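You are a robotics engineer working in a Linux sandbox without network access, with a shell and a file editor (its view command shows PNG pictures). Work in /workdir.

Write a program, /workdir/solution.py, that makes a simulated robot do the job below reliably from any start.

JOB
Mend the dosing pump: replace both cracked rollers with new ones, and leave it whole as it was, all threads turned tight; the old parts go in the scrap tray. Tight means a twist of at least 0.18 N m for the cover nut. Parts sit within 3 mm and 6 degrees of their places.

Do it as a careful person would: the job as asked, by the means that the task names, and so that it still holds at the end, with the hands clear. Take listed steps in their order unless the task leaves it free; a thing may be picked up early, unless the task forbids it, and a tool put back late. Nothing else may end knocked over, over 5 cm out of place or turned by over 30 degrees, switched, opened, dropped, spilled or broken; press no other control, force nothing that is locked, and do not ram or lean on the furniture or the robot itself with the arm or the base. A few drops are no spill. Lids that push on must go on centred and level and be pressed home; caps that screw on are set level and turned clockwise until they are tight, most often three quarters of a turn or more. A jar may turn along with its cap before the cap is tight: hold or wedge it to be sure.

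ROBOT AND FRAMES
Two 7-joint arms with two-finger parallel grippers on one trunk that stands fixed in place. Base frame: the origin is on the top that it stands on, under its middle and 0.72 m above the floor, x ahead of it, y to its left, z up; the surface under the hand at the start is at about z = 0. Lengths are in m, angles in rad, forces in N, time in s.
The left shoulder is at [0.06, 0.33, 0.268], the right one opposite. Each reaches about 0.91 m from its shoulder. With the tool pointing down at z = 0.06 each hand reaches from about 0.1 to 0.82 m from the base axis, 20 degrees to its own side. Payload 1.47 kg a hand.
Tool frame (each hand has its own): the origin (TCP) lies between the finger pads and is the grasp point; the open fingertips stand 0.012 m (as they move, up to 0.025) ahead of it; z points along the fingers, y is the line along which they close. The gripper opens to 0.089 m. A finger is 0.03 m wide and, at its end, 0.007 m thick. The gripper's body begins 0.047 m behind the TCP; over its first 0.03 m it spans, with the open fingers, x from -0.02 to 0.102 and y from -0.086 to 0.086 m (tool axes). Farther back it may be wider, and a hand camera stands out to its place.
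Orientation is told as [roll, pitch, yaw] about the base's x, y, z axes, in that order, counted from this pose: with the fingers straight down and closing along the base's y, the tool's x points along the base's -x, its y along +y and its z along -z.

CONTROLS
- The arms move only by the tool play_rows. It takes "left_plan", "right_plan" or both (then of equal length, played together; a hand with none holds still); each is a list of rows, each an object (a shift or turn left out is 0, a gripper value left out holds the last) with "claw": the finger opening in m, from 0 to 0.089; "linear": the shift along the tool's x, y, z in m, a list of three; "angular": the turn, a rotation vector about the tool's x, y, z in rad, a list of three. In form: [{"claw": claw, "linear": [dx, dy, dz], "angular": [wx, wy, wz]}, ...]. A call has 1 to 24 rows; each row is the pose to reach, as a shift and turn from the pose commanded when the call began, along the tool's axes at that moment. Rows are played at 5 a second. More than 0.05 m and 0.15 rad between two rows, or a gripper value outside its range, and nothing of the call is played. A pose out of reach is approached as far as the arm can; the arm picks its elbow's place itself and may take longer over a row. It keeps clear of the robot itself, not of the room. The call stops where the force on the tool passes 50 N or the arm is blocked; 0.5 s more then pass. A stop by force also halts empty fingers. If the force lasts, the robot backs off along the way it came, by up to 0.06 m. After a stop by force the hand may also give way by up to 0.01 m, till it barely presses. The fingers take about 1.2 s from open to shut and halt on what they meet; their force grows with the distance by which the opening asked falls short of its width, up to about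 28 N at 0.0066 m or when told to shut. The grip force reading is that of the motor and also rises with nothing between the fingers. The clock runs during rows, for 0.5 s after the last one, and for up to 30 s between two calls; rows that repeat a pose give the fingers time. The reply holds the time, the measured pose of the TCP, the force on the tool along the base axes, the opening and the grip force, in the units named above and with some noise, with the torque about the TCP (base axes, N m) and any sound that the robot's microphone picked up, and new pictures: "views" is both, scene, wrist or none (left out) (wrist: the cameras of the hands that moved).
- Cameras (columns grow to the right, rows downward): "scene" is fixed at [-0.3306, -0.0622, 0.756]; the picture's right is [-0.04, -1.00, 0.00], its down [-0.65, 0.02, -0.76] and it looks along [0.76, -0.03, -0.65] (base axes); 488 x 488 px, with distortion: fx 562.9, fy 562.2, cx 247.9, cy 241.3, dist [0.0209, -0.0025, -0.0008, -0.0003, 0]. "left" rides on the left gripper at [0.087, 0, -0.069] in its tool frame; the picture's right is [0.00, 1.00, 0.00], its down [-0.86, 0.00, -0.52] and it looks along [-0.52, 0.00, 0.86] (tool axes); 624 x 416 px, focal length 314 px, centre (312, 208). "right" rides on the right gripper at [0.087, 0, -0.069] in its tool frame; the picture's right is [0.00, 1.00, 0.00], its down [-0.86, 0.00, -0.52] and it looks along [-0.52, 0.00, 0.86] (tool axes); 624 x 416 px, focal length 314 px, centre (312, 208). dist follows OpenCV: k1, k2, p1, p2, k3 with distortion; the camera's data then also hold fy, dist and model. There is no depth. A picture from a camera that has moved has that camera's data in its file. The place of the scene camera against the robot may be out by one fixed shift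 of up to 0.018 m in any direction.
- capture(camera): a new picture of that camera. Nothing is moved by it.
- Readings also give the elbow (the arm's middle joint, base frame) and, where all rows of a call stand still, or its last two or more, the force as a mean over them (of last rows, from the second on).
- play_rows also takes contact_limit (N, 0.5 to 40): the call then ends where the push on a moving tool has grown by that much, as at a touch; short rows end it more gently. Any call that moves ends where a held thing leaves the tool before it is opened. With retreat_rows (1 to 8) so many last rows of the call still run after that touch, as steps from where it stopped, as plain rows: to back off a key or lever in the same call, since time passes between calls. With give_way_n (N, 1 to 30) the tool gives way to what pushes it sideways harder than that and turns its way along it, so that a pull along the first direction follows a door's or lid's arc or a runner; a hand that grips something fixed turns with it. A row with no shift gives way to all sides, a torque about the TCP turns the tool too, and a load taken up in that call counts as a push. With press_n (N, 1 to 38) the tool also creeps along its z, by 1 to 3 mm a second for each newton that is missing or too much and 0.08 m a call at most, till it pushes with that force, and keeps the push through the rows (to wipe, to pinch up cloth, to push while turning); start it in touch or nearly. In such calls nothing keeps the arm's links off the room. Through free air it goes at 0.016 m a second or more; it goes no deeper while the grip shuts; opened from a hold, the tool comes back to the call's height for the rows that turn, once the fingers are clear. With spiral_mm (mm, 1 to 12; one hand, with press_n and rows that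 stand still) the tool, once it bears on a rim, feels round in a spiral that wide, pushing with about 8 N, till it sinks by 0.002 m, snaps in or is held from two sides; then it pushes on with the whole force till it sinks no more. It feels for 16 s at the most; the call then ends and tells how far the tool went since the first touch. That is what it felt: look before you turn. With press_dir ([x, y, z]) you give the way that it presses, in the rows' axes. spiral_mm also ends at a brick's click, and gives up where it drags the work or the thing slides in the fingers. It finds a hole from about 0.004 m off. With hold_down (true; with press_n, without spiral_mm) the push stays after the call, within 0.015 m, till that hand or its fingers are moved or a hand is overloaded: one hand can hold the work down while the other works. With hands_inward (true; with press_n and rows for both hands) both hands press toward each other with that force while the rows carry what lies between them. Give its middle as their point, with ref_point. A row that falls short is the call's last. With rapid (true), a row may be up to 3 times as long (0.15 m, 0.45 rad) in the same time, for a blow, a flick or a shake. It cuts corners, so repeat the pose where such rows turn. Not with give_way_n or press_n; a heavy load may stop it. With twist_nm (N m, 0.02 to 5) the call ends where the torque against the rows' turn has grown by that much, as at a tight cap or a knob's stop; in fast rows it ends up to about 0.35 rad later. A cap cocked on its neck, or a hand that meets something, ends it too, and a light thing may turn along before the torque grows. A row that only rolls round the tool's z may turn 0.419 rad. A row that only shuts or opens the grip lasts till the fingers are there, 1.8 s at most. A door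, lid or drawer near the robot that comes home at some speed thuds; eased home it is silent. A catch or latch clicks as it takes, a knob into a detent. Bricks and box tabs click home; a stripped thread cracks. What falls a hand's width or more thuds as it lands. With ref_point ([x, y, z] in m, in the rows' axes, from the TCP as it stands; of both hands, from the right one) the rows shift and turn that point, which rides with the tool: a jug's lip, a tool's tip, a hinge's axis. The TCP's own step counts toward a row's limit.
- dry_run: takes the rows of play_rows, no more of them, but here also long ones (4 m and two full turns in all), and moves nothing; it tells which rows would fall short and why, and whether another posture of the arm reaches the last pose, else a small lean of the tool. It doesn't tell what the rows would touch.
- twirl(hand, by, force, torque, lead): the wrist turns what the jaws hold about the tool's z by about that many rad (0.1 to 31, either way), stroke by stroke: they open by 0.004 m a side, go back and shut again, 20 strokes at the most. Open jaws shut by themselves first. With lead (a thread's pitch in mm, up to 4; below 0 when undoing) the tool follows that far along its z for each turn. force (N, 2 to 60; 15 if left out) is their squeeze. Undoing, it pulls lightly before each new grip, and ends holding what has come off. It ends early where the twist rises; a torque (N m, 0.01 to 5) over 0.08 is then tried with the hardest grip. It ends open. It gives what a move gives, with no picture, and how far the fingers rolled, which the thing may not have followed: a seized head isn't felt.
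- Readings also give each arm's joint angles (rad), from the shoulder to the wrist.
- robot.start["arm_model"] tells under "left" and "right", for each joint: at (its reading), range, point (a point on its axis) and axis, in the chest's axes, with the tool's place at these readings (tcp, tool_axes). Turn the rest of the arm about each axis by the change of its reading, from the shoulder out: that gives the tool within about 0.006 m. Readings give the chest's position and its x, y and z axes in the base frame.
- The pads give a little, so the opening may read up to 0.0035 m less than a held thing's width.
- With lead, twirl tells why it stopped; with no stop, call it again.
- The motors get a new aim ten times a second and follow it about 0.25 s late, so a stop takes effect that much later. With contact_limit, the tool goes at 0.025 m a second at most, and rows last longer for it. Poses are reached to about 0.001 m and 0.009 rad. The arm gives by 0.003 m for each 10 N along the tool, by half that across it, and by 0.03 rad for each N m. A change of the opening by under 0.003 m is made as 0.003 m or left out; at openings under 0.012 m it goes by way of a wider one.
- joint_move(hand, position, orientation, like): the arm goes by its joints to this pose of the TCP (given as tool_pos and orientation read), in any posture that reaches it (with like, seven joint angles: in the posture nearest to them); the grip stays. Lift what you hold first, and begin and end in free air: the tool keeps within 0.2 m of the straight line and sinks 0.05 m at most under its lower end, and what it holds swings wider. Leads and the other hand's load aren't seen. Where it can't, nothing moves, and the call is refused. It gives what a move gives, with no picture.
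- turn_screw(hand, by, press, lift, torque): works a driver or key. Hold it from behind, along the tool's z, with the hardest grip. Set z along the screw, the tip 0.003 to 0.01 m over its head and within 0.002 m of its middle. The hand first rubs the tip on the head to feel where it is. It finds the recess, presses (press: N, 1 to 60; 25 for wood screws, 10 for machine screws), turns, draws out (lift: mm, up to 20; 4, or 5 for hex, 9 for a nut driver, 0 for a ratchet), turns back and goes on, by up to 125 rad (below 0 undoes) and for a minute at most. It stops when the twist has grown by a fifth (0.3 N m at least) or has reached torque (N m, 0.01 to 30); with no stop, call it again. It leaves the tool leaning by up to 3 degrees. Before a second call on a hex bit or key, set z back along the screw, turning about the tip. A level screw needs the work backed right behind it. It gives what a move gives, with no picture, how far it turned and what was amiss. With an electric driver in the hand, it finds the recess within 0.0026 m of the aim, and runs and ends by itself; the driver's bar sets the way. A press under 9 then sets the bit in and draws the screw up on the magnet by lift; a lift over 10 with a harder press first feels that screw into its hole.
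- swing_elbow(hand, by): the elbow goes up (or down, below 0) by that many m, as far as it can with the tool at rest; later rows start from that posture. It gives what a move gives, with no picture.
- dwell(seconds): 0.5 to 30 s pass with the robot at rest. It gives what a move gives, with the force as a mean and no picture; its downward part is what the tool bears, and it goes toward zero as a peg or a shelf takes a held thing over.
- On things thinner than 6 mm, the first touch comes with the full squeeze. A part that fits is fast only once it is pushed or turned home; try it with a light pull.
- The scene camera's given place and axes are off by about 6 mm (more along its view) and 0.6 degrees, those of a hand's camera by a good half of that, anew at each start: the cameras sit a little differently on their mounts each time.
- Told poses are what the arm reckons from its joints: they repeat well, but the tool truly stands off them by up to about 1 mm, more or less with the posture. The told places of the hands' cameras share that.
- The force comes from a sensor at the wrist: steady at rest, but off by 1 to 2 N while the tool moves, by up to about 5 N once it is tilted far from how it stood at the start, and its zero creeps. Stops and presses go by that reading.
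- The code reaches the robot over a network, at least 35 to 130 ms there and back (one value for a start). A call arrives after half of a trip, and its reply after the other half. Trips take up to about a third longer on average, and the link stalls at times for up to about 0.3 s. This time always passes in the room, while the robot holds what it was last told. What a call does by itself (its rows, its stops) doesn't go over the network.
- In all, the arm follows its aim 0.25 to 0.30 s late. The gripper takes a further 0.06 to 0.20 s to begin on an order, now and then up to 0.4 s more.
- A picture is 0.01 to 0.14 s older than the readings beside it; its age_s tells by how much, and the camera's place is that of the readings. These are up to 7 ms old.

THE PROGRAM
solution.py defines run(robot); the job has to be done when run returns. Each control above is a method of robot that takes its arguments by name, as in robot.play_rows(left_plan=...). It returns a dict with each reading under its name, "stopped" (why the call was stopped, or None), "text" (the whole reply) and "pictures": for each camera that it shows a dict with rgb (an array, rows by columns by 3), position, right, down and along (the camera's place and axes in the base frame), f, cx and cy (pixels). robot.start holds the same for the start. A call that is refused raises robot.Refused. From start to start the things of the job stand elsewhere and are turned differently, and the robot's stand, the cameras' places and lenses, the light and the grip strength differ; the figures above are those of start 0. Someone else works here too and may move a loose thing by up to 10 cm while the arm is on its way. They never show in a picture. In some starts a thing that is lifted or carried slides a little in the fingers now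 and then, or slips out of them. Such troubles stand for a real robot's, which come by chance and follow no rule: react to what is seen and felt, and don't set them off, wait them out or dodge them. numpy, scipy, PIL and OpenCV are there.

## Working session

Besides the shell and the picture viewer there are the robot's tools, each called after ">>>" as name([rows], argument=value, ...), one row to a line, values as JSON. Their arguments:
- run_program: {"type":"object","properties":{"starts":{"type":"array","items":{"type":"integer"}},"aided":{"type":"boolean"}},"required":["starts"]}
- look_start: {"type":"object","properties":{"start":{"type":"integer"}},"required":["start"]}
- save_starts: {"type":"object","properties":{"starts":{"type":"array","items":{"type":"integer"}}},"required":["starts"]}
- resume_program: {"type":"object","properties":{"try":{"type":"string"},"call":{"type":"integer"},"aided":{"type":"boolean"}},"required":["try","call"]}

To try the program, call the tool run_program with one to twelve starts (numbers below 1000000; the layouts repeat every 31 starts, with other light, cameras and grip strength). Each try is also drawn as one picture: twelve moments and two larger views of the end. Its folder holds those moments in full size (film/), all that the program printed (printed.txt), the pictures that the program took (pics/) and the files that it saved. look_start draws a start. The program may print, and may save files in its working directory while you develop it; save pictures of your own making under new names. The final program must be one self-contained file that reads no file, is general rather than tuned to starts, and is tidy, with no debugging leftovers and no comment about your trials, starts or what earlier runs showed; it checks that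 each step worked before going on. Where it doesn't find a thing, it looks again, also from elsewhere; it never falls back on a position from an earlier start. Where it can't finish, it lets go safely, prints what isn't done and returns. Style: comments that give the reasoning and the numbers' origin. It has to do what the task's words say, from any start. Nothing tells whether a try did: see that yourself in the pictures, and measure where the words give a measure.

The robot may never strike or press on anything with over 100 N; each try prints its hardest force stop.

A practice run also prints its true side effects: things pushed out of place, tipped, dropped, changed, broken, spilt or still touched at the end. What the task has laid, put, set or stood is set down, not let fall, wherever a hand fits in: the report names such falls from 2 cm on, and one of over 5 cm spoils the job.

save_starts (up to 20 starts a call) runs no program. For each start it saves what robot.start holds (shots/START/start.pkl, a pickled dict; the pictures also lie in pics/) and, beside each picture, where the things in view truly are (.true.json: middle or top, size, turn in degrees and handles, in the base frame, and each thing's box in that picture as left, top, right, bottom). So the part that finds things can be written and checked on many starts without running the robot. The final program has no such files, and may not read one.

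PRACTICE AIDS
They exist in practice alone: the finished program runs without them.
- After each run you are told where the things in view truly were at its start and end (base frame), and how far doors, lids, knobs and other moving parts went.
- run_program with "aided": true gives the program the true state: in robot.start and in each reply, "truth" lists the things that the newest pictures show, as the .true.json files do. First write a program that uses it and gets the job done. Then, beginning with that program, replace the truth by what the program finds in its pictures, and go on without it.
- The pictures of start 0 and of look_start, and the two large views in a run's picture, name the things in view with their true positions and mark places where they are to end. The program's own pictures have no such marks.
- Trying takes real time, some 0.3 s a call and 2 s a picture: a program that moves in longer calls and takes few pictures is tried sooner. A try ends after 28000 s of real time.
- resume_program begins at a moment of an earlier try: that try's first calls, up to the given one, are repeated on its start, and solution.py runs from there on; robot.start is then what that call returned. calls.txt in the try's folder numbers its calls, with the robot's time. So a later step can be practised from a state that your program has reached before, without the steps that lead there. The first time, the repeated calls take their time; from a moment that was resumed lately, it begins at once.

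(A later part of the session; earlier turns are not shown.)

```bash
cd /workdir && sed -n 560,1124p dev/flow.py
```

```text
            cost = way + (0.2 if kind is COVER else 0.8) * (even_room < 0.012) + 10 * np.maximum(0.045 - gap, 0)
            costs.append(np.where(handy & (gap > 0.012) & (room > 0) & (from_trunk > 0.02), cost, np.inf))
        costs, spots = np.dstack(costs), []
        for _ in range(20):
            cell = np.unravel_index(np.argmin(costs), costs.shape)[:2]
            spots += [(bench.cells[cell], yaws[k], costs[cell][k]) for k in np.argsort(costs[cell]) if costs[cell][k] < np.inf]
            costs[np.linalg.norm(bench.cells - bench.cells[cell], axis=2) < 0.035] = np.inf
        return spots

    def recognise(self, part, view):
        """Takes the part's place from the picture, if that shows it standing within the 10 cm that it may be moved, or so."""
        near = [seen for seen in self.loose([view], part.kind, part) if np.linalg.norm(seen.top - part.top) < 0.13]
        if not near:  # its patch may run into a neighbour's, or a lean spoil some of its outline
            near = [seen for seen in [settle(view, part.kind, part.top, part.yaw)] if seen.share > 0.6]
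        if near:
            seen = min(near, key=lambda seen: np.linalg.norm(seen.top - part.top))
            if np.linalg.norm(seen.top - part.top) > 0.008:
                part.floor = None
            part.stand(seen.top, seen.yaw)
        return bool(near)

    def clearance(self, points, part):
        """How far points are from the bench and from the known things other than this part."""
        return np.min([solid.distance(points) for solid in self.solids(part) + self.trunk] + [points[..., 2] - MAT / 2], axis=0)

    def resting(self, part, ray, axes):
        """How a part that is turned this way comes to rest when it is let down along a ray (points, downward)."""
        kind, lie = part.kind, Lie(np.zeros(3), axes)
        sunk = -lie.points(kind.skin, kind)[:, 2].min()
        return Lie(ray[np.argmax(np.append(self.clearance(ray - [0, 0, sunk], part)[:-1], 0) <= 0)], axes)

    @staticmethod
    def doubt(part, place):
        """What speaks against a find, in merit: few things get farther than 15 cm, and the fingers may have been there."""
        return (2 * max(np.linalg.norm(place[:2] - part.top[:2]) - 0.15, 0)
                + 0.3 * sum(np.linalg.norm(place - other) < 0.02 for other in part.in_vain))

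    def suspects(self, part, view):
        """Where a picture from above shows something like the part, as (merit, place, ray to it), the likeliest first."""
        kind, examination, found = part.kind, Examination([view], part.kind), []
        twins = [other.place for other in self.parts if other is not part and other.kind is kind and other.solids()]
        standing = [view.project(seen.top) for seen in self.loose([view], kind, part)]
        for pixel in standing + list(peaks(patches(view, kind, view.place[2] - 0.04), 0.2)[:60]):
            ray = view.on_plane(pixel, np.arange(0.17, 0.004, -0.001)[:, None])  # nothing rests higher than a perched cover
            place = self.resting(part, ray, np.eye(3)).middle
            if (place[2] < ray[0, 2] and np.linalg.norm(place - view.place) < 0.6
                    and (self.pump.owns(place) or np.linalg.norm(place[:2] - part.top[:2]) < 0.06)
                    and self.map.look_up(self.map.in_clutter, place) < 0.03
                    and all(np.linalg.norm(place[:2] - top[:2]) > 1.2 * kind.radius for top in twins)):
                starts = [self.resting(part, ray, axes) for axes in attitudes(kind)]
                found.append((examination.best(starts, 4 if kind.round else 8).merit - self.doubt(part, place), place, ray))
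        return sorted(found, key=lambda suspect: -suspect[0])

    def examine(self, part, views, ray):
        """How the part lies, by close pictures, if it is somewhere on this ray."""
        kind, examination, free = part.kind, Examination(views, part.kind), self.clearance(ray, part)
        likely = sum(view.at_points(patches(view, kind, 0.17 + kind.radius), ray) for view in views)
        middle = ray[np.argmax(likely - 20 * np.maximum(free - kind.tall, 0) - 9 * (free < 0))]  # not in the air, not in a thing
        starts = [self.resting(part, ray, axes) for axes in attitudes(kind)]
        starts += [examination.nestled(Lie(middle, axes)) for axes in attitudes(kind)]
        if np.linalg.norm(ray - part.seat, axis=1).min() < 0.03:
            starts.append(Lie(part.seat - [0, 0, kind.height / 2], turned(part.seat_yaw)))
        return examination.top_up(examination.best(starts, 8 if kind.round else 12))

    def lookouts(self, place):
        """Pictures from over a place, first with the camera over it and then the hand, and from all along the bench."""
        yield from self.looks([place + [0.09, 0, 0], place], 0.3)
        along = ((-0.15, 0), (0.08, 0), (-0.35, 0), (-0.15, -0.17), (-0.15, 0.15), (0.08, 0.18), (0.08, -0.17))
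        yield from self.looks([self.pump.point(u, v, 0) for u, v in along])

    def search(self, part):
        """Finds a part wherever and however it lies.

        A part in clear sight has a merit of 1.35 or more, one half hidden about 1.1, and look-alikes mostly less than 1.
        So a doubtful find counts only when a few more pictures have shown nothing better.
        """
        part.where, part.floor, tried, far_views, best = "lost", None, [], [], Lie(None, None)
        for count, view in enumerate(self.lookouts(part.top)):
            far_views.append(view)
            fresh = ((place, ray) for merit, place, ray in self.suspects(part, view)
                     if merit > max(best.merit - 0.3, 0.7) and all(np.linalg.norm(place - other) > 0.02 for other in tried))
            for place, ray in islice(fresh, 3):
                views = self.look_closely(part, place)
                tried += [place] * bool(views)
                if len(views) < 2:
                    views += [far for far in far_views if far.in_sight(place)][-3:] or [view]
                lie = self.examine(part, views, ray)
                merit = lie.merit - self.doubt(part, lie.middle) - 0.6 * (len(views) < 2)  # one picture flatters
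                best = max(best, lie._replace(merit=merit), key=lambda lie: lie.merit)
                if best.merit > 1.3:
                    break
            if best.merit > max(1.3 - 0.1 * count, 1.0):
                break
        if best.merit < 0.85:
            raise Failure("the %s is not to be seen" % part.name)
        self.note_lie(part, best)

    @staticmethod
    def note_lie(part, lie):
        """Tells from its lie whether a part is in its seat, stands on the bench or is astray."""
        kind, lowest = part.kind, lie.points(part.kind.skin, part.kind)[:, 2].min()
        # Its height is what the pictures tell least well, but it cannot hover over the bench or be sunk in it.
        if lowest < 0.008:
            lie = lie._replace(middle=lie.middle + [0, 0, np.clip(lowest, 0, MAT + 0.002) - lowest])
        if kind.round:  # the grips count from a level x axis
            lie = lie._replace(axes=Rot.from_euler("xz", [lie.tilt, heading(lie.axes[:, 2:]) + np.pi / 2]).as_matrix())
        elif lie.axes[:2, 0] @ unit(part.yaw) < 0:
            lie = lie._replace(axes=lie.axes * [-1, -1, 1])
        part.lie, part.where, top = lie, "astray", lie.points(np.zeros(3), kind)
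        off = top - part.seat - [0, 0, np.clip(top[2] - part.seat[2], 0, THREAD) * (kind is NUT)]
        askew = 0 if kind.round else abs(np.sin(heading(lie.axes) - part.seat_yaw))
        if lie.tilt < 0.15 and np.linalg.norm(off) < 0.0035 and askew < 0.15:
            part.top, part.yaw, part.where = top - off, part.seat_yaw, "pump"
        elif lie.tilt < 0.12 and lowest < MAT + 0.002 and not part.missed:
            part.stand(at(top, kind.tall + MAT / 2), heading(lie.axes))

    def find_tray(self):
        """Looks for the tray anew; what is in it has gone along."""
        tray = self.tray
        top, yaw = tray.top, tray.yaw
        if not any(self.recognise(tray, view) for view in self.lookouts(top)):
            raise Failure("the scrap tray is not to be seen")
        for part in self.parts:
            if part.where == "tray":
                part.top = tray.top + turned(tray.yaw - yaw) @ (part.top - top)

    def shows(self, part, top, yaw):
        """Whether a new picture shows the part within 4 mm of that place."""
        seen = settle(self.look(), part.kind, top, yaw)
        return seen.share > 0.4 and np.linalg.norm(seen.top - top) < 0.004


# ---------------------------------------------------------------- the job

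class Mechanic(Surveyor):
    """The steps of the job."""

    # -------- taking and laying down

    def seat_poses(self, part, lift=0.0):
        """Grips at a part's seat. The fingers close across the rotor, where the pump has room for them."""
        if part.kind is NUT:
            poses = [self.arm.with_wrist(part.seat, wrist) for wrist in (0, 0.8, -0.8, 1.6, -1.6, 2.3, -2.3)]
        elif part is self.held and not part.kind.round:
            poses = [Pose(part.seat, part.seat_yaw - part.turn + turn) for turn in ((0, np.pi) if part.kind is BAR else (0,))]
        else:
            poses = sorted((Pose(part.seat, part.seat_yaw + turn) for turn in (0, np.pi)),
                           key=lambda pose: abs(self.arm.wrist_for(pose)))
        offset = part.offset if part is self.held else [0, 0, part.kind.hold]
        return [pose.moved_to(part.seat + [0, 0, lift] - pose.axes @ offset) for pose in poses]

    def take_out(self, part):
        """Takes a part that is not screwed on straight up out of the pump."""
        pose = self.approach(self.seat_poses(part), HOVER, part.kind.width + 0.013)
        self.lower_round(part, pose)
        self.close_on(part)
        if self.back_off(part.rise, step=0.005, contact_limit=25):  # the cap pops at under 10 N
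            self.go([pose], step=0.005, contact_limit=5)
            self.let_go("pump")
            raise Failure("the %s does not come off" % part.name)

    def hover_over(self, part):
        """Goes to HOVER short of the best grip on a part that stands on the bench, and returns that grip's pose.

        A round part in a corner is gripped with a lean and little play; any other as it was in the pump.
        """
        kind = part.kind
        if kind.round:
            leans = [(0.0, 0.0)] + [(pitch, shift) for pitch in (-0.35, -0.55, 0.5, 0.9) for shift in (0.0, -0.007, 0.007)]
            choices = [(grip_pose(kind, part.top, yaw, pitch, shift), 0.3 * abs(shift))
                       for yaw in np.radians(range(0, 360, 10)) for pitch, shift in leans]
        else:
            choices = [(grip_pose(kind, part.top, part.yaw + turn), -0.01 * np.cos(turn + part.turn)) for turn in (0, np.pi)]
        return self.open_over(part, choices, kind.width)

    def open_over(self, part, choices, width):
        """Goes to HOVER short of the best of these grips with 9 mm of play for each finger, or else with 4 mm."""
        try:
            return self.approach(self.ranked(choices, width + 0.018, part), HOVER, width + 0.018)
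        except NoWay:
            return self.approach(self.ranked(choices, width + 0.008, part), HOVER, width + 0.008)

    def pick_up(self, part):
        """Takes a part from the bench. It may be moved at any time, so it is looked at from above and between the fingers."""
        for _ in range(6):
            pose = self.hover_over(part)
            top, yaw, view = part.top, part.yaw, self.look()
            if not self.recognise(part, view):
                break
            if np.linalg.norm(part.top - top) < 0.008 and abs(part.yaw - yaw) < 0.2:
                pose = pose._replace(place=pose.place + part.top - top, yaw=pose.yaw + part.yaw - yaw)
                self.go([pose.backed(0.03)], step=0.01)
                self.lower_round(part, pose)
                if self.shows(part, part.top, part.yaw):
                    self.close_on(part)
                    # With its foot on the mat's edge a small part leans by up to 20 degrees, and stays so in the fingers.
                    if part.floor is None and part.kind is not COVER and 0.12 < mat_share(view, part.kind, part.top) < 0.6:
                        part.true_grip = False
                    self.back_off(0.02, step=0.007)
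                    return
                self.back_off(HOVER, step=0.015)
        part.lose()

    def lift_out(self, part, pose, width):
        """Grips a part from HOVER short of this pose, and lifts it clear of any pin or stud that it may have caught on.

        It goes straight up or, in a corner, at the slant that leaves the most room.
        """
        self.lower_round(part, pose, 8)  # they may brush past what the part lies against
        self.close_on(part, width)
        slants = [np.zeros(2)] + [slope * unit(np.radians(angle)) for slope in (0.25, 0.5, 0.8) for angle in range(0, 360, 20)]
        ways = [[pose.moved_to(pose.place + rise * at(slant, 1)) for rise in np.linspace(0.008, max(part.rise, HOVER), 5)]
                for slant in slants]
        room = [np.minimum(np.min(self.room(way, self.outside(width))[::2], axis=0), 0.008) for way in ways]
        order = np.argsort(0.004 * np.linalg.norm(slants, axis=1) - np.min(room, axis=1) - np.mean(room, axis=1))
        way = next((ways[k] for k in order[:12] if self.arm.trial(ways[k])[0]), [pose.backed(HOVER)])
        with suppress(NoWay):  # it is in the hand, however far that has got
            if self.go(way[-1:], step=0.005, contact_limit=15):
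                self.lower(pose, 5)
                self.let_go("lost")
                raise Failure("the %s is stuck" % part.name)

    def gather(self, part):
        """Takes a part that lies anyhow."""
        for width, choices in any_grips(part.kind, part.lie):
            with suppress(NoWay):
                return self.lift_out(part, self.open_over(part, choices, width), width)
        raise NoWay("no grip on the %s has room" % part.name)

    def make_room(self, part):
        """Lays the nearest loose part elsewhere, if it stands within the room that a finger needs."""
        outline = np.vstack([solid.corners() for solid in part.solids()])
        gaps = {other: min(solid.beside(outline).min() for solid in other.solids())
                for other in self.parts if other is not part and other is not self.tray and other.where == "bench"}
        if min(gaps.values(), default=1) > 0.03:
            raise NoWay("nothing loose is in the way of the " + part.name)
        other = min(gaps, key=gaps.get)
        self.pick_up(other)
        self.empty_hand()

    def prise_out(self, part):
        """Takes a part from a tight corner; if neither hand has found room, with fingers that squeeze past what is beside it."""
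        kind = part.kind
        play, least = (0.008, 0.001) if part.defeats < 2 else (0.005, -0.0025)
        if part.where == "bench":
            if not all(self.recognise(part, view) for view in self.looks([part.top + [0.09, 0, 0]], 0.3)):
< truncated lines 247-252 >
....tight_grips(part, [pose for pose, _ in choices], width, width + play, least)[:6]
            # The robot's own outline of a foot is up to 3 mm wider than ours; the nearest pose that it allows is the best.
            for shift in np.linspace(0, 0.003, 5):
                with suppress(NoWay):
                    pose = self.approach([pose.moved_to(pose.place + shift * away) for pose in poses], HOVER, width + play)
                    return self.lift_out(part, pose, width)
        raise NoWay("no grip on the %s has room" % part.name)

    def seize(self, part):
        """Takes a part that is neither in its seat nor lost, by the gentlest means that gets at it."""
        for means in (self.pick_up if part.where == "bench" else self.gather, self.make_room, self.prise_out):
            with suppress(NoWay):
                return means(part)
        part.defeats += 1
        raise NoWay("the fingers cannot get at the " + part.name)

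    def fetch(self, part):
        """Has the other hand bring a part that the working hand cannot get at."""
        self.change_hands()
        try:
            for _ in range(4):
                if part.where in ("bench", "astray", "lost"):
                    self.next_step(part)(part)
        finally:
            self.empty_hand()
            self.change_hands()

    def next_step(self, part):
        """The step from wherever the part is toward having it in the fingers or, from there, upright on the bench."""
        return {"pump": self.unscrew if part.kind is NUT else self.take_out, "bench": self.seize, "astray": self.seize,
                "lost": self.search, "hand": self.lay_aside}[part.where]

    def advance(self, part):
        try:
            self.next_step(part)(part)
        except NoWay:
            if part.where not in ("bench", "astray"):
                raise
            self.fetch(part)

    def set_down(self, pose, where):
        """Lowers the held part from over the pose until it stands, and lets go."""
        part = self.held
        # The pose is for the bench itself. On the mat the part stands 3 mm sooner, and it may have slid by 12 mm either way.
        self.lower(pose.moved_to(pose.place - [0, 0, 0.016]), 3, 0.021)
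        short = self.arm.pose.place[2] - pose.place[2]
        if not -0.015 < short < 0.018:
            self.felt.append(Solid(at(pose.place, max(short, 0.01)), 0, (0.015, 0.015)))
            self.back_off(0.03)
            raise Failure("the %s does not come to stand where it should" % part.name)
        self.let_go(where)

    def standing_pose(self, place, yaw):
        """The pose that has the held part as upright as it can be, with it or a finger touching down at that place."""
        part = self.held
        pose = Pose(place, yaw, *part.lean)
        middle = pose.axes @ (part.offset - part.held_axes[:, 2] * part.kind.tall / 2)
        return pose.moved_to(place - at(middle, (self.outside(self.arm.width) @ pose.axes[2]).min()))

    def set_down_at(self, places, opening, back):
        """Goes to `back` short of the best of these (place, yaw, cost) for the held part, and returns that pose."""
        poses = [(self.standing_pose(place, yaw), cost) for place, yaw, cost in places]
        choices = [(pose, cost + 0.001 * abs(self.arm.wrist_for(pose) - self.arm.wrist)) for pose, cost in poses]
        return self.approach(self.ranked(choices, opening, self.held), back)

    def lay_aside(self, part):
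        places = [(spot, yaw, 0.05 * cost) for spot, along, cost in self.free_spots(part)
                  for yaw in (np.radians(range(0, 360, 20)) if part.kind.round else along - part.turn + np.array([0, np.pi]))]
        if not places:
            raise Failure("there is no room on the bench for the " + part.name)
        self.set_down(self.set_down_at(places, self.arm.width + 0.016, 0.025), "bench")
        felt = part.top[2] - part.kind.tall  # the floor's height, if the part has sat in the fingers as was thought
        sure = part.true_grip and -0.002 < felt < MAT + 0.002
        part.floor = MAT * (felt > MAT / 2) if sure else self.map.look_up(self.map.floor, part.top)
        part.top[2] = part.kind.tall + part.floor
        if part.overturned:  # stood up, it may have toppled again or be upside down
            part.where = "lost"

    def empty_hand(self):
        """Lays down what the hand still holds: on a free spot or, failing that, on whatever is right under it."""
        try:
            if self.held:
                self.lay_aside(self.held)
        except (Failure, self.robot.Refused):
            if self.held:
                self.lower(self.arm.aimed.at_height(0.02), 3)
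                self.let_go("lost")

    def scrap(self, part):
        """Sets an old roller down in the tray, whose floor is 4 mm thick."""
        tray = self.tray
        for _ in range(4):
            places = [(tray.top + turned(tray.yaw) @ [x, y, 0.004 - TRAY.tall], yaw, 0.01 * np.hypot(x, y))
                      for x in np.linspace(-0.045, 0.045, 5) for y in np.linspace(-0.03, 0.03, 3)
                      for yaw in np.radians(range(0, 360, 30))]
            pose = self.set_down_at(places, self.arm.width + 0.013, 0.11)
            seen = settle(self.look(), TRAY, tray.top, tray.yaw, (8, 4, 3))
            if seen.share > 0.45 and np.linalg.norm(seen.top - tray.top) < 0.006:
                self.go([pose.backed(0.035)])
                self.set_down(pose, "tray")
                return self.check_scrapped(part)
            self.find_tray()
        raise Failure("the scrap tray is never where it was last seen")

    def in_tray(self, part):
        tray = self.tray
        return Solid(tray.top, tray.yaw, TRAY.half).beside(part.place) < 0 and part.place[2] < tray.top[2] + 0.005

    def check_scrapped(self, part):
        """Makes sure, if need be from other sides, that the roller has stayed in the tray."""
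        if not self.shows(part, part.top, part.yaw):
            self.search(part)
            if not self.in_tray(part):
                raise Failure("the %s is not in the scrap tray" % part.name)
            part.top, part.where = at(part.place, 0.031), "tray"

    # -------- putting in

    def check_grip(self, part):
        """A part that has slid in the fingers would miss its pin; in a true grip it is seen within 1.5 mm."""
        pose = self.arm.pose
        top = pose.place + pose.axes @ part.offset
        seen = settle(self.look(), part.kind, top, pose.yaw + part.turn, (12, 6, 3))
        if seen.share > 0.6 and np.linalg.norm(seen.top - top) > 0.0035:
            raise Failure("the %s has slid in the fingers" % part.name)

    def put_in(self, part):
        """Lowers the held part onto its pins, shaft or studs, down to its seat; a nut to where its thread begins."""
        lift = THREAD * (part.kind is NUT)
        pose = self.approach(self.seat_poses(part, lift), part.rise)
        self.check_grip(part)
        self.arm.heard = ""
        short = self.lower(pose.backed(-0.002), 4, 0.005) - 0.002
        for _ in range(2):
            if short > 0.0025:  # it stands on a tip; the chamfers lead in from 1.5 mm, a spiral from 4 mm
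                self.arm.press(6, 5, spiral_mm=4)
                self.check_load()
                short = self.arm.pose.place[2] - pose.place[2]
        # On a tip a part stands 6 mm high or more; in its seat it may seem 3 mm high if the mat was misjudged.
        if short > 0.0045 or (part.kind is CAP and not self.snap()):
            self.go([pose.backed(part.rise)], step=0.005)
            raise Failure("the %s does not go home" % part.name)
        self.let_go("pump")
        self.check_seat(part, lift)

    def snap(self):
        """Presses ever harder until the snap is heard."""
        for force in (12, 18, 24):
            self.arm.press(force, 8)
            self.check_load()
            if "snap" in self.arm.heard:
                return True
        return False

    def check_seat(self, part, lift=0.0):
        """Makes sure, if need be from other sides, that the part has stayed where it was let go."""
        part.top, part.yaw = part.seat + [0, 0, lift], part.seat_yaw
        if not self.shows(part, part.top, part.yaw):
            self.search(part)
            if part.where != "pump":
                raise Failure("the %s is not in its seat" % part.name)

    # -------- the nuts

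    def reach_for(self, nut):
        """Takes the open fingers to a nut on its stud. Returns the wrist's angles at the clockwise and the other end."""
        self.lower_round(nut, self.approach(self.seat_poses(nut, nut.top[2] - nut.seat[2]), HOVER, NUT.width + 0.012))
        ends = [self.arm.wrist - self.arm.free_roll(way) for way in (1, -1)]
        if ends[1] - ends[0] < 1.0:
            raise Failure("the hand has no room to turn at the nut")
        return ends

    def regrip(self, nut, wrist):
        """Opens by 4 mm a side, rolls back to that wrist angle and shuts again."""
        if self.held:
            self.held, nut.where = None, "pump"
            self.arm.grip(NUT.width + 0.008)
        self.arm.roll(self.arm.wrist - wrist)
        self.close_on(nut)

    def screw(self, nut, angle, **options):
        nut.top[2] -= self.arm.roll(angle, LEAD, **options) * LEAD / (2 * np.pi)

    def unscrew(self, nut):
        clockwise, anticlockwise = self.reach_for(nut)
        for _ in range(80):
            self.regrip(nut, clockwise)
            self.screw(nut, self.arm.wrist - anticlockwise)
            risen = nut.top[2] - nut.seat[2]
            if risen > THREAD + 0.0002:
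                here = self.arm.aimed
                if not self.back_off(0.004, step=0.001, contact_limit=5):
                    self.back_off(nut.rise, step=0.005)
                    return
                self.go([here])
            if risen > 2 * THREAD:
                break
        self.let_go("pump")
        nut.top = nut.seat + [0, 0, THREAD / 2]
        raise Failure("the nut does not come off")

    def wind_up(self, nut, end, zero, twists):
        """Turns on in steps, noting the twist after each, until the nut is tight, the stroke ends or nothing bears.

        Tight is the 0.18 N m asked for and three times a reading's noise, thrice over. The pads let the nut
        slip at 0.3 to 0.45 N m, so with a weak grip ten steps of slipping over 0.23 N m have to do.
        """
        idle = 0
        for _ in range(int((self.arm.wrist - end) / 0.15)):
            self.screw(nut, 0.15)
            twists.append(self.arm.read("ft_torque")[2] - zero)
            over = lambda least: sum(twist > least for twist in twists)
            if over(0.28) >= 3 or (over(0.23) >= 3 and over(0.15) >= 10):
                return True
            idle = 0 if twists[-1] > 0.1 else idle + 1
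            if idle > 7:
                break
        return False

    def tighten(self, nut):
        clockwise, anticlockwise = self.reach_for(nut)
        zero, twists = np.mean([self.robot.dwell(seconds=0.5)[self.arm.side + "_ft_torque"][2] for _ in range(3)]), []
        for _ in range(80):
            self.regrip(nut, anticlockwise)
            bears = max(twists[-3:], default=0) > 0.1
            if not bears:
                self.screw(nut, self.arm.wrist - clockwise, twist_nm=0.1)
            if (bears or self.arm.reply["stopped"]) and self.wind_up(nut, clockwise, zero, twists):
                self.let_go("pump")
                return self.check_seat(nut)
            if nut.top[2] < nut.seat[2] - 0.002:
                break
        self.let_go("pump")
        nut.top = nut.seat + [0, 0, THREAD / 2]
        raise Failure("the nut turns without getting tight")

    # -------- whole steps

    def remove(self, part):
        for _ in range(14):
            self.advance(part)
            if part.where == "bench":
                return
        raise Failure("the %s cannot be laid away" % part.name)

    def discard(self, part):
        for _ in range(14):
            if part.where == "hand":
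                return self.scrap(part)
            try:
                self.advance(part)
            except NoWay:  # one that has fallen into a corner of the tray may as well stay there
                if not self.in_tray(part):
                    raise
                part.top, part.where = at(part.place, 0.031), "tray"
                return None
        raise Failure("the %s cannot be gripped" % part.name)

    def fit(self, part):
        for _ in range(14):
            if part.where == "hand" and part.true_grip:
                part.true_grip = False  # if this fails, the next try begins with a new grip
                self.put_in(part)
                return self.tighten(part) if part.kind is NUT else None
            self.advance(part)
        raise Failure("the %s cannot be gripped from above" % part.name)

    def attempt(self, step, *arguments):
        """Does a step, and again from the state that it was left in if it fails."""
        for left in range(4, -1, -1):
            try:
                return step(*arguments)
            except (Failure, self.robot.Refused, ValueError, cv2.error) as why:  # the last two: a fit with nothing to fit to
                if not left:
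                    raise
                print("Trying again:", why)

    def prepare(self):
        """The left hand, which starts over the work, does the job unless a nut lies beyond its reach."""
        side = self.arm.aim[1]
        self.attempt(self.find_pump, [(0.25, side), (0.25, side - 0.15), (0.4, side - 0.1), (0.3, side + 0.2), (0.5, side + 0.1)])
        if max(np.linalg.norm(top[:2] - self.arm.shoulder) for _, top, _ in self.pump.marks()) > 0.69:
            self.change_hands()
            self.main_arm = self.arm
            self.attempt(self.find_pump, [self.pump.point(u, v, 0) for u, v in ((-0.03, -0.02), (0.05, 0), (-0.1, 0.05))])
        else:
            self.park(self.other)
        self.attempt(self.measure_pump)
        self.list_parts()
        self.survey()
        return ([(self.remove, part) for part in self.nuts + [self.cover, self.cap, self.bar]]
                + [(self.discard, part) for part in self.old_rollers]
                + [(self.fit, part) for part in self.new_rollers + [self.bar, self.cap, self.cover] + self.nuts])

    def leave(self):
        self.empty_hand()
        self.withdraw()


def run(robot):
    mechanic, steps = Mechanic(robot), None
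    try:
        steps = mechanic.prepare()
        while steps:
            mechanic.attempt(*steps[0])
            del steps[0]
        print("The pump is mended.")
    except Exception as why:  # whatever it was, the hand must not be left holding a part
        print("Stopped:", why)
        print("Not done:", ", ".join("%s %s" % (step.__name__, part.name) for step, part in steps) if steps else "the whole job")
    try:
        mechanic.leave()
    except (Failure, robot.Refused) as why:
        print("The hand could not be taken clear:", why)
```

```bash
cd /workdir && sed -n 238,292p dev/flow.py; echo ......; sed -n 800,816p dev/flow.py
```

```text
    def routes(self, goal):
        """Ways to a pose as lists of stops: up, across and down."""
        arm, here = self.arm, self.arm.aimed
        outside = self.outside(arm.width)[::3]
        wrists = (np.clip(arm.wrist, -WRIST_END, WRIST_END), arm.wrist_for(goal))
        # A way round leads farther from the trunk, where the hand has room to turn; out of a corner it leads back as it came.
        middle = (here.place + goal.place) / 2
        detours = [[], [arm.with_wrist(middle + [0.07, 0, 0], np.mean(wrists))], [here.moved_to(HUB), goal.moved_to(HUB)]]
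        detours += [[self.came_from]] if self.came_from else []
        detours += [[arm.with_wrist(place, wrist) for wrist in wrists] for place in (HUB, middle + [0.14, 0, 0])]
        for detour in detours:
            if self.pump and any(self.pump.from_wall(pose.place) < 0.15 for pose in detour):
                continue
            ends, least = [here] + detour + [goal], [here.place[2]] + [0.06] * len(detour) + [goal.place[2]]
            legs = [self.level_leg(ends[k], ends[k + 1], max(least[k:k + 2]), outside) for k in range(len(ends) - 1)]
            if all(legs):
                yield sum(legs, []) + [goal]

    def ways(self, poses, back):
        """(pose, stops) for the ways to `back` short of these poses that pass a dry run."""
        poses = sorted(poses, key=self.arm.setbacks)
        sample = poses[:15] + poses[15::1 + len(poses) // 40]  # the best are much alike
        # A pose that the first way does not end at is most likely out of reach; only the best get a second chance.
        for chosen, patient, trials in ((sample, False, 80), (poses[:3], True, 18)):
            for pose in chosen:
                for stops in self.routes(pose.backed(back)) if trials > 0 else []:
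                    trials -= 1
                    all_the_way, gets_there = self.arm.trial(stops + [pose])
                    if all_the_way:
                        yield pose, stops
                    if all_the_way or not (gets_there or patient):
                        break

    def find_way(self, poses, back):
        for pose, stops in self.ways(poses, back):
            with suppress(NoWay):  # if the dry run has passed by a hair, the next pose gets its ways from here
                if self.go(stops):
                    raise Failure("the %s arm was stopped on its way" % self.arm.side)
                if np.linalg.norm(stops[-4].place - stops[-3].place) > 0.05:
                    self.came_from = stops[-4]
                return pose
        raise NoWay("the %s arm has no way there" % self.arm.side)

    def approach(self, poses, back, opening=None):
        """Goes to `back` short of the first of these poses that the arm can get to, and returns that pose."""
        arm = self.arm
        if not poses:
            raise NoWay("there is no room for the %s hand" % arm.side)
        if opening and abs(opening - arm.width) > 0.002:  # a dry run reckons with the opening as it is
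            arm.grip(opening)
        arm.mend_posture()
        if abs(arm.joints[2]) > 1.2:  # the elbow has had no room to rise, and would sweep along the bench
            with suppress(NoWay):
                self.go_to_hub()
......
    def prise_out(self, part):
        """Takes a part from a tight corner; if neither hand has found room, with fingers that squeeze past what is beside it."""
        kind = part.kind
        play, least = (0.008, 0.001) if part.defeats < 2 else (0.005, -0.0025)
        if part.where == "bench":
            if not all(self.recognise(part, view) for view in self.looks([part.top + [0.09, 0, 0]], 0.3)):
                return part.lose()
            part.lie, part.where = Lie(part.top - [0, 0, kind.height / 2], turned(part.yaw)), "astray"
        foot = min(self.feet, key=lambda foot: foot.beside(part.place))
        away = at(unit(heading((part.place - foot.top)[:, None])), 0)
        for width, choices in any_grips(kind, part.lie):
            poses = self.tight_grips(part, [pose for pose, _ in choices], width, width + play, least)[:6]
            # The robot's own outline of a foot is up to 3 mm wider than ours; the nearest pose that it allows is the best.
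            for shift in np.linspace(0, 0.003, 5):
                with suppress(NoWay):
                    pose = self.approach([pose.moved_to(pose.place + shift * away) for pose in poses], HOVER, width + play)
                    return self.lift_out(part, pose, width)
```

```bash
cd /workdir && cat dev/bench.py dev/debug.py dev/lim.py dev/drop2.py; cat build.sh lg.sh ed.py
```

```text
# ---------------------------------------------------------------- the pump

class Pump:
    """The pump's frame: its origin lies between the studs, u runs along them and v toward the closed end."""

    STUD, ROTOR, PIN = 0.062, 0.010, 0.0205  # the studs' u, the rotor's v, the roller pins' u
    WALL = 0.39  # its bench stands against a wall, this far behind it
    # The fixed pieces as (u, v, half length, half width, top), mirrored in u: housing, feet, hose tails, tube block,
    # the tube with its wall in four pieces, rotor shaft, pins and studs.
    PIECES = [(0, 0, 0.077, 0.074, 0.051), (0, 0, 0.100, 0.012, 0.012), (0.053, -0.083, 0.005, 0.010, 0.032),
              (0, -0.046, 0.040, 0.007, 0.075), (0.037, -0.012, 0.008, 0.040, 0.070), (0.030, 0.033, 0.008, 0.009, 0.070),
              (0.019, 0.043, 0.008, 0.008, 0.070), (0, 0.047, 0.014, 0.008, 0.070), (0, ROTOR, 0.004, 0.004, 0.096),
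              (PIN, ROTOR, 0.003, 0.003, 0.086), (STUD, 0, 0.006, 0.006, 0.121)]

    def __init__(self, place, yaw):
        self.place, self.yaw = np.array(place[:2], float), float(yaw)

    def point(self, u, v, z):
        return at(self.place + u * unit(self.yaw) + v * unit(self.yaw + np.pi / 2), z)

    def local(self, p):
        return (np.asarray(p)[..., :2] - self.place) @ turned(self.yaw)[:2, :2]

    def from_wall(self, points):
        return self.WALL - self.local(points)[..., 1]

    def owns(self, place):
        """Whether a place lies on the pump's own stretch of the bench; on either side of it lie other jobs' things."""
        u, v = self.local(place)
        return -0.65 < u < 0.25 and abs(v) < self.WALL

    def marks(self):
        """What shows best on the closed pump, as (kind, top, heading): the two nuts and the cover's handle."""
        return [(NUT, self.point(-self.STUD, 0, 0.127), 0.0), (NUT, self.point(self.STUD, 0, 0.127), 0.0),
                (COVER, self.point(0, 0, 0.125), self.yaw + np.pi / 2)]

    def facing(self, views):
        """Above 0 if the frame is the right way round: the black wall bends at +v, the white tube block lies at -v."""
        wall = [(0.044 * np.cos(a), self.ROTOR + 0.044 * np.sin(a), 0.0615) for a in np.linspace(0.6, np.pi - 0.6, 15)]
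        tube_block = [(u, -0.0455, 0.075) for u in np.linspace(-0.034, 0.034, 15)]
        score = 0.0
        for view in views:
            light = np.log(view.light + 10)
            for points, sign in ((wall, -1), (tube_block, 1)):
                sides = [np.array([self.point(u, way * v, z) for u, v, z in points]) for way in (1, -1)]
                if all(view.inside(view.project(side)).all() for side in sides):
                    # Glare on the cover only brightens, so the darker part of the line tells.
                    here, opposite = (np.percentile(view.at_points(light, side), 30) for side in sides)
                    score += sign * (here - opposite)
        return score


def fit_pump(views, pump, mount, mount_play, reaches):
    """Fits the pump's frame, and the camera's mount within `mount_play` times its usual error, to the marks' outlines.

    Seen from opposite sides, an error of the mount shifts the pump in opposite ways; so the two can be told apart.
    Returns the pump, the mount and the least share of a mark's outline that was found.
    """
    x = np.concatenate([pump.place, [pump.yaw], mount, [0.0, 0.0]])
    spread = mount_play * np.array([0.003] * 3 + [0.006] * 3)
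    for reach in reaches:
        edges = []
        for view in views:
            view.set_mount(x[3:9])
            edges.append([outline_edges(view, kind.shape, top, turned(yaw), kind.colour, reach)
                          for kind, top, yaw in Pump(x, x[2]).marks()])

        def by_mark(x):
            for view in views:
                view.set_mount(x[3:9])
            return [np.concatenate([edge_misses(view, found[k], top, turned(yaw)) for view, found in zip(views, edges)])
                    + x[9 + (kind is COVER)] for k, (kind, top, yaw) in enumerate(Pump(x, x[2]).marks())]

        x = least_squares(lambda x: np.concatenate(by_mark(x) + [2 * (x[3:9] - mount) / spread, x[9:]]), x, loss="soft_l1",
                          f_scale=reach / 6, x_scale=[1e-3, 1e-3, 1e-2, *spread / 3, 1, 1]).x
    share = min((np.abs(misses) < 1.5).sum() for misses in by_mark(x)) / (OUTLINE_POINTS * len(views))
    return Pump(x, x[2]), x[3:9], share


def spot_pump(view):
    """The closed pump, roughly and perhaps the wrong way round: a blue handle with a black nut on either side."""
    for pixels in view.blobs(view.mask("blue"), 60)[:3]:
        flat = view.on_plane(pixels, 0.117)[:, :2]
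        spreads, ways = np.linalg.eigh(np.cov(flat.T))
        if not 0.04 < np.sqrt(12 * spreads[1]) < 0.08:  # the length of a strip with that spread
            continue
        light = blurred(view.rgb[..., 2], 3)
        guesses = [Pump(flat.mean(0), np.arctan2(ways[1, 0], ways[0, 0]) + d) for d in np.linspace(-0.4, 0.4, 17)]
        guess = min(guesses, key=lambda p: view.at_points(light, [p.point(u, 0, 0.12) for u in (-p.STUD, p.STUD)]).sum())
        pump, _, share = fit_pump([view], guess, np.zeros(6), 0.3, (7, 4, 3))
        if share > 0.45:
            return pump
    return None


# ---------------------------------------------------------------- what is in the way

# The hand in the tool frame, as the other hand's camera shows it. A finger's y counts from its pad. Knuckles and
# camera are drawn out backward, to take in the room that they sweep on the last 45 mm of the way to a grip.
FINGER = skin([(TIP, -0.015, 0.015, 0, 0.008), (0.008, -0.015, 0.015, 0, 0.012), (-0.008, -0.016, 0.016, 0, 0.018),
               (-0.025, -0.017, 0.017, 0, 0.026), (-0.041, -0.013, 0.013, 0, 0.052), (-0.09, -0.012, 0.012, 0, 0.052)])
PALM = np.vstack([piece.reshape(-1, 3) for piece in (
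    skin([(-0.047, -0.024, 0.024, -0.052, 0.052), (-0.06, -0.027, 0.027, -0.057, 0.057),
          (-0.16, -0.04, 0.04, -0.05, 0.05), (-0.22, -0.05, 0.05, -0.05, 0.05)], 9, 0.6),
    skin([(-0.064, 0.088, 0.101, -0.016, 0.016), (-0.08, 0.068, 0.111, -0.016, 0.016),
          (-0.13, 0.036, 0.112, -0.016, 0.016)], 5),
    skin([(-0.081, -0.059, -0.03, -0.019, 0.019), (-0.16, -0.059, -0.03, -0.019, 0.019)], 4))])


def fingers(opening):
    return [(FINGER + [0, opening / 2, 0]) * [1, side, 1] for side in (-1, 1)]


def finger_bodies(opening):
    """What the hand's camera sees of the fingers, as convex pieces in the tool frame."""
    return [rings[k:k + 2].reshape(-1, 3) for rings in fingers(opening) for k in range(len(rings) - 1)
            if rings[k, 0, 2] > -0.05]


def hand_points(opening):
    return np.vstack([finger.reshape(-1, 3) for finger in fingers(opening)] + [PALM])


class Solid:
    """An upright block with rounded corners that reaches from the bench up to `top`."""

    def __init__(self, top, yaw, half, rounding=0.0):
        self.top, self.yaw, self.half, self.rounding = np.array(top, float), yaw, np.array(half[:2], float), rounding

    @property
    def height(self):
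        return self.top[2]

    def beside(self, points):
        """Level distance of points from its sides; below 0 inside."""
        out = np.abs((points[..., :2] - self.top[:2]) @ turned(self.yaw)[:2, :2]) - self.half + self.rounding
        return np.linalg.norm(np.maximum(out, 0), axis=-1) + np.minimum(out.max(-1), 0) - self.rounding

    def distance(self, points):
        beside, above = self.beside(points), points[..., 2] - self.top[2]
        return np.hypot(np.maximum(beside, 0), np.maximum(above, 0)) + np.minimum(np.maximum(beside, above), 0)

    def corners(self):
        return self.top + block(*self.half, self.top[2], 0) @ turned(self.yaw).T


class Foot(Solid):
    """The foot of an arm. The robot keeps the hand 70 mm from its axis round a height of 52 mm, and 62 mm farther up."""

    RADIUS, FLANGE = 0.063, 0.012

    def __init__(self, place):
        super().__init__(at(place, 0.6), 0, (self.RADIUS,) * 2, self.RADIUS)
        self.flange = Solid(at(place, self.FLANGE), 0, self.half, self.RADIUS)

    def distance(self, points):
        z = points[..., 2]
        return np.hypot(self.beside(points) + self.RADIUS, np.maximum(0.052 - z, 0)) - np.interp(z, (0.07, 0.09), (0.070, 0.062))


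class BenchMap:
    """The bench round the robot in 5 mm cells: where it was seen bare, and where something unknown stands."""

    CELL, LOW, HIGH = 0.005, np.array([-0.2, -0.7]), np.array([0.9, 0.8])
    height = 0.28  # that of the highest thing on it

    def __init__(self, views, solids, pump):
        xs, ys = (np.arange(low, high, self.CELL) for low, high in zip(self.LOW, self.HIGH))
        self.cells = np.dstack(np.meshgrid(xs, ys, [0.0]))
        seen, mat, grey, top = np.zeros((4,) + self.cells.shape[:2], bool)
        for view in views:
            pixel = view.project(self.cells)
            sight = view.open & ~view.covered([solid.corners() for solid in solids], 5)
            valid = view.inside(pixel, 5) & (view.sample(sight, pixel) > 0.9)
            valid &= np.linalg.norm(self.cells - view.place, axis=2) < 0.7
            seen |= valid
            for cells, pixels in zip((mat, grey, top), view.bare_bench()):
                cells |= valid & (view.sample(pixels, pixel) > 0.9)
        # Thin lines, as the mat's edge, and specks are no obstacle.
        coarse = lambda mask, how: cv2.morphologyEx(mask.astype(np.uint8), how, disc(4)) > 0
        free, clutter = coarse(mat | top, cv2.MORPH_CLOSE), coarse(seen & ~mat & ~grey, cv2.MORPH_OPEN)
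        self.floor, self.room, self.in_clutter = MAT * coarse(mat, cv2.MORPH_CLOSE), self.depth(free), self.depth(clutter)
        self.even_room = np.maximum(self.depth(mat & ~top), self.depth(top & ~mat))
        # Behind the pump stands the leaflet, whose blank margin looks like bench: there only the surely bare counts as free.
        doubtful = (pump.local(self.cells)[..., 1] > 0.1) & ~free
        doubtful &= np.min([solid.beside(self.cells) for solid in solids], axis=0) > 0.03
        unknown = clutter | coarse(doubtful, cv2.MORPH_OPEN)
        self.in_unknown = self.depth(unknown) - self.depth(~unknown)

    def depth(self, mask):
        return cv2.distanceTransform(mask.astype(np.uint8), cv2.DIST_L2, 5) * self.CELL

    def least_under(self, image, foot):
        """For each cell, the image's least value under a solid that stands there."""
        count = int(np.hypot(*foot.half) / self.CELL) + 1
        steps = np.arange(-count, count + 1) * self.CELL
        return cv2.erode(image.astype(np.float32), (foot.beside(np.dstack(np.meshgrid(steps, steps))) < 0).astype(np.uint8))

    def look_up(self, image, points):
        index = np.round((np.asarray(points)[..., :2] - self.LOW) / self.CELL).astype(int)
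        return image[np.clip(index[..., 1], 0, image.shape[0] - 1), np.clip(index[..., 0], 0, image.shape[1] - 1)]

    def distance(self, points):
        """Distance from unknown things, taken to rise twice as steeply as they go in (a propped card: 1.4)."""
        slope = (points[..., 2] - 0.02 - 2 * self.look_up(self.in_unknown, points)) / np.sqrt(5)
        return np.maximum(slope, points[..., 2] - self.height)

# ---- practice only: logging and hard limits on a try ----
import time as _time, traceback as _tb, json as _json
GUARD_N,GUARD_S=globals().get('GUARD_N',900),globals().get('GUARD_S',1800)
class _Abort(BaseException): pass
_S={'t':0,'n':0,'truth':{},'dry':0,'pic':0,'m':None}
def _log(*a): print('[%d %.0fs]'%(_S['n'],_S['t']),*a)
def _r(x,k=1000,d=1): return np.round(np.asarray(x,float)*k,d).tolist()
import os as _os, random as _random
_START=int((re.findall(r'start(\d+)',_os.getcwd()) or [0])[0]); _RND=_random.Random(_START)
DROP=globals().get('DROP',lambda part,n,rnd:False)   # whether the n-th carry of this part is dropped
def _maybe_drop(kw):
    m=_S['m']; part=getattr(m,'held',None)
    if not part or 'press_n' in kw: return False
    key=[x for x in kw if 'plan' in x][0]; rows=kw[key]; c=_S.get('carry')
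    if c is None or c['grip'] is not part.held_axes: c=_S['carry']={'grip':part.held_axes,'z':m.arm.aim[2],'left':None}
    for j,row in enumerate(rows):
        z=(m.arm.aim+m.arm.aim_axes@np.array(row.get('linear',[0,0,0.])))[2]
        if c['left'] is None and z>c['z']+0.03:
            part.carries=getattr(part,'carries',0)+1
            c['left']=_RND.randint(0,14) if DROP(part,part.carries,_RND) else 1e9
        if c['left'] is not None:
            c['left']-=1
            if c['left']<0:
                c['left']=1e9; rows=[dict(r) for r in (rows+rows[-1:]*4)[:min(j+5,24)]]
                for r in rows[j:]: r['claw']=min(m.arm.width+0.012,0.089)
                kw[key]=rows; _log('  TESTDROP',part.name,'z',_r(z)); return True
    return False
class _Guard:
    def __init__(s,robot,calls,secs):
        s._r=robot; s._calls=calls; s._end=_time.time()+secs; s.start=robot.start; s.Refused=robot.Refused
    def __getattr__(s,k):
        f=getattr(s._r,k)
        def g(*a,**kw):
            _S['n']+=1
            if _S['n']>s._calls or _time.time()>s._end: raise _Abort()
            dropped=k=='play_rows' and _maybe_drop(kw)
            try:
                r=f(*a,**kw)
                if dropped:
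                    _S['n']+=1; key=[x for x in kw if 'plan' in x][0]; r=f(**{key:[{'claw':0.0}]}); r['stopped']='test drop'
            except s.Refused as e: _log('REFUSED',k,e); raise
            _S['t']=r.get('t',_S['t'])
            if 'truth' in r and k=='capture': _S['truth']=r['truth']
            if k=='dry_run':
                _S['dry']+=1
                if 'short' in r['text']: _log('  dry',len(list(kw.values())[0]),r['text'][26:190])
            elif k=='capture':
                m=_S['m']; _log('  pic',_json.dumps({'p':_r(m.arm.pose.place,1,4),'o':_r(m.arm.read('orientation'),1,3),'w':m.arm.width}))
            else:
                if k in('swing_elbow','joint_move'): _log('  ',k,r[kw['hand']+'_joint angles'])
                for l in r['text'].split('\n'):
                    if 'leant' in l: print('LEANT',_S['n'],l)
                for sd in ('left','right'):
                    if sd+'_elbow' in r and r[sd+'_elbow'][2]<_S.get('elbow',(9,))[0]: _S['elbow']=(r[sd+'_elbow'][2],sd,_S['n'])
                sd=_S['m'].arm.side; t=r['text']; heard=[l for l in t.split('\n') if 'heard' in l or 'reach' in l]
                if r['stopped'] or heard: _log('  ',k,{a:b for a,b in kw.items() if 'plan' not in a},str(r['stopped'])[:75 if 'as much as' in str(r['stopped']) else 200],heard,'p',_r(r[sd+'_tool_pos']),'F',r[sd+'_contact_force'],'w',r[sd+'_grip_width'])
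            return r
        return g
_NAME={'nut':'cover nut','cover':'pump cover','rotor cap':'rotor cap','rotor bar':'rotor bar','cracked roller':'cracked roller','new roller':'roller','scrap tray':'scrap tray'}
def _true(part,top=None):
    top=part.top if top is None else top
    T=[t for t in _S['truth'] if t['name']==_NAME[part.name]]
    if not T: return 'no truth'
    t=min(T,key=lambda t:np.linalg.norm(np.array(t['centre'][:2])-top[:2]))
    return 'err %s tilt %s dyaw %.0f'%(_r(top-at(t['centre'],t['foot_top_z'][1])),t['tilt'],np.degrees(wrap(2*(part.yaw-np.radians(t['yaw'])+(np.pi/2 if part.kind in(COVER,TRAY) else 0)))/2))
def _wrap(cls,name,post=None,pre=True):
    f=getattr(cls,name,None)
    if f is None: return
    def g(self,*a,**kw):
        if pre: _log(name,*[x.name for x in a if isinstance(x,Part)])
        try: r=f(self,*a,**kw)
        except Failure as e:
            if pre: _log(' FAIL',name,e)
            raise
        if post:
            try: o=post(self,r,*a)
            except Exception as e: o='logerr %r'%e
            if not isinstance(o,str) or o: _log(' ',name,'->',str(o).replace('np.float64',''))
        return r
    setattr(cls,name,g)
def _pumperr(m,r,*a):
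    T=[t for t in _S['truth'] if t['name']=='pump cover']
    return _r(m.pump.place),round(m.pump.yaw,3),'err',[(_r(m.pump.place-t['centre'][:2]),round(wrap(m.pump.yaw-np.radians(t['yaw'])),3)) for t in T],'mount',_r(m.arm.mount,1,4),'gains',_r(m.arm.gains,1,3),m.arm.side
_wrap(Mechanic,'find_pump',_pumperr); _wrap(Mechanic,'measure_pump',_pumperr)
_wrap(Mechanic,'park',lambda m,r,a:(a.side,_r(a.pose.place),a.read('joint angles').tolist()))
_wrap(Mechanic,'survey',lambda m,r:[(_r(p.top,1000,0),_true(p)) for p in [m.tray]+m.new_rollers])
_wrap(Mechanic,'recognise',lambda m,r,p,v:(r,_r(p.top),_true(p)),False)
_wrap(Mechanic,'approach',lambda m,r,*a:(_r(r[0],1000,0),round(np.degrees(wrap(r[1]))),round(r[2],2),round(r[3],2),'room',_r(np.ravel(m.room([r],hand_points(m.arm.width),_S.get('skip'))),1000,0),'q',m.arm.read('joint angles').round(1).tolist()),False)
_settle=settle
def settle(view,kind,top,yaw,reaches=(7,4,3)):
    import sys
    r=_settle(view,kind,top,yaw,reaches); fn=sys._getframe(1).f_code.co_name
    if fn!='sightings':
        p=sys._getframe(1).f_locals.get('part'); p=_S['m'].tray if kind is TRAY else p
        _log('  seen',fn,_r(r.top-top),round(r.share,2),_true(p,top) if p else '')
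    return r
_wrap(Mechanic,'close_on',lambda m,r,p,*a:(_r(p.offset),_true(p),m.arm.width) if p.kind is not NUT or p.top[2]<.05 else '',False)
_wrap(Mechanic,'free_spots',lambda m,r,p:[(_r(a[:2],1000,0),round(np.degrees(b))) for a,b,c in r[:3]],False)
#,lambda m,r:m.read('joint angles').round(1).tolist() if 'elbow' in m.reply['text'][:60] else '',False)
_wrap(Mechanic,'lower',lambda m,r,*a:(_r(r),'F',m.arm.read('contact_force').tolist()),False)
_wrap(Mechanic,'reach_for',lambda m,r,*a:_r(r,1,2),False)
_wrap(Mechanic,'wind_up',lambda m,r,*a:(r,round(a[2],2),_r(a[3],1,2),_r(m.arm.pose.place),_r(a[0].top[2])),False)
_wrap(Arm,'roll',lambda m,r,*a:(round(r,2),'z',_r(m.pose.place[2]),'F',m.read('contact_force').tolist(),'T',m.read('ft_torque')[2],'w',m.width) if m.width<0.03 and abs(r)>.16 else '',False)
for _n in ('search','take_out','pick_up','lay_aside','scrap','put_in','fetch','unscrew','tighten','leave','gather','make_room','prise_out'): _wrap(Mechanic,_n)
_wrap(Mechanic,'examine',lambda m,r,p,v,ray:(len(v),_r(r.middle,1000,0),'tilt',round(np.degrees(r.tilt)),'merit',round(r.merit,2),_true(p,r.middle)),False)
_wrap(Mechanic,'suspects',lambda m,r,p,v:[(_r(l,1000,0),round(q,2)) for q,l,_ in r[:4]],False)
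_wrap(Mechanic,'search',lambda m,r,p:(p.where,_r(p.place)),False)
_wrap(Mechanic,'tight_grips',lambda m,r,p,ps,w,o,l:(w,o,len(r),_r(m.margins(p,r[:5],w,o)) if r else ''),False)
_rk=Mechanic.ranked
def _rk2(self,c,o,skip=None,**k):
    _S['skip']=skip; t=_time.process_time(); r=_rk(self,c,o,skip,**k); _log('  ranked',len(r),'of',len(c),'%.1f s'%(_time.process_time()-t)); return r
Mechanic.ranked=_rk2
def _att(self,step,*a):
    def s(*a):
        try: return step(*a)
        except (Failure,self.robot.Refused): raise
        except Exception: print('CRASH',_tb.format_exc()); raise
    return _att0(self,s,*a)
_att0=Mechanic.attempt; Mechanic.attempt=_att
_init=Mechanic.__init__
def _i(self,robot): _init(self,robot); _S['m']=self
Mechanic.__init__=_i
_run=run
def run(robot):
    import signal,sys,io
    def _al(*a): raise _Abort()
    try:
        signal.signal(signal.SIGALRM,_al); signal.alarm(GUARD_S+120)
    except Exception as e: print('no alarm',e)
    t=_time.time(); out=sys.stdout; buf=open('log.txt','w',buffering=1); sys.stdout=buf
    try: _run(_Guard(robot,GUARD_N,GUARD_S))
    except _Abort: print('GUARD ABORT')
    except Exception: print('CRASH',_tb.format_exc())
    sys.stdout=out; buf.close()
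    L=open('log.txt').read().split('\n')
    key=[l[:170] for l in L if not l.startswith('[') and l]
    print('\n'.join(key[-10:])); print('calls %d dry %d robot %.0f s wall %.0f s'%(_S['n'],_S['dry'],_S['t'],_time.time()-t),'elbow',_S.get('elbow'))
GUARD_N,GUARD_S=1000,1900
GUARD_N,GUARD_S=1300,2400
def DROP(part,n,rnd): return n<=2 and rnd.random()<0.2
#!/bin/bash
# build.sh [clean] [extra.py]
cd /workdir
if [ "$1" = clean ]; then cat dev/{head,motion,vision,parts,astray,bench,flow}.py > solution.py
else cat dev/{head,motion,vision,parts,astray,bench,flow}.py $1 dev/debug.py > solution.py; fi
python3 -c "exec(open('solution.py').read())" && wc -l solution.py
#!/bin/bash
grep -v "pic {" runs/$1/log.txt | awk '/ dry /{n++; if(n>2) next} !/ dry /{n=0} 1' | cut -c1-200
def sub(path, old, new, count=1):
    s=open(path).read()
    assert s.count(old)>=1, (path, old[:60])
    if count==1: assert s.count(old)==1, (path, old[:60], s.count(old))
    open(path,'w').write(s.replace(old,new))
def between(path, a, b, new):
    s=open(path).read(); i=s.index(a); j=s.index(b,i) if b else len(s)
    open(path,'w').write(s[:i]+new+s[j:])
```

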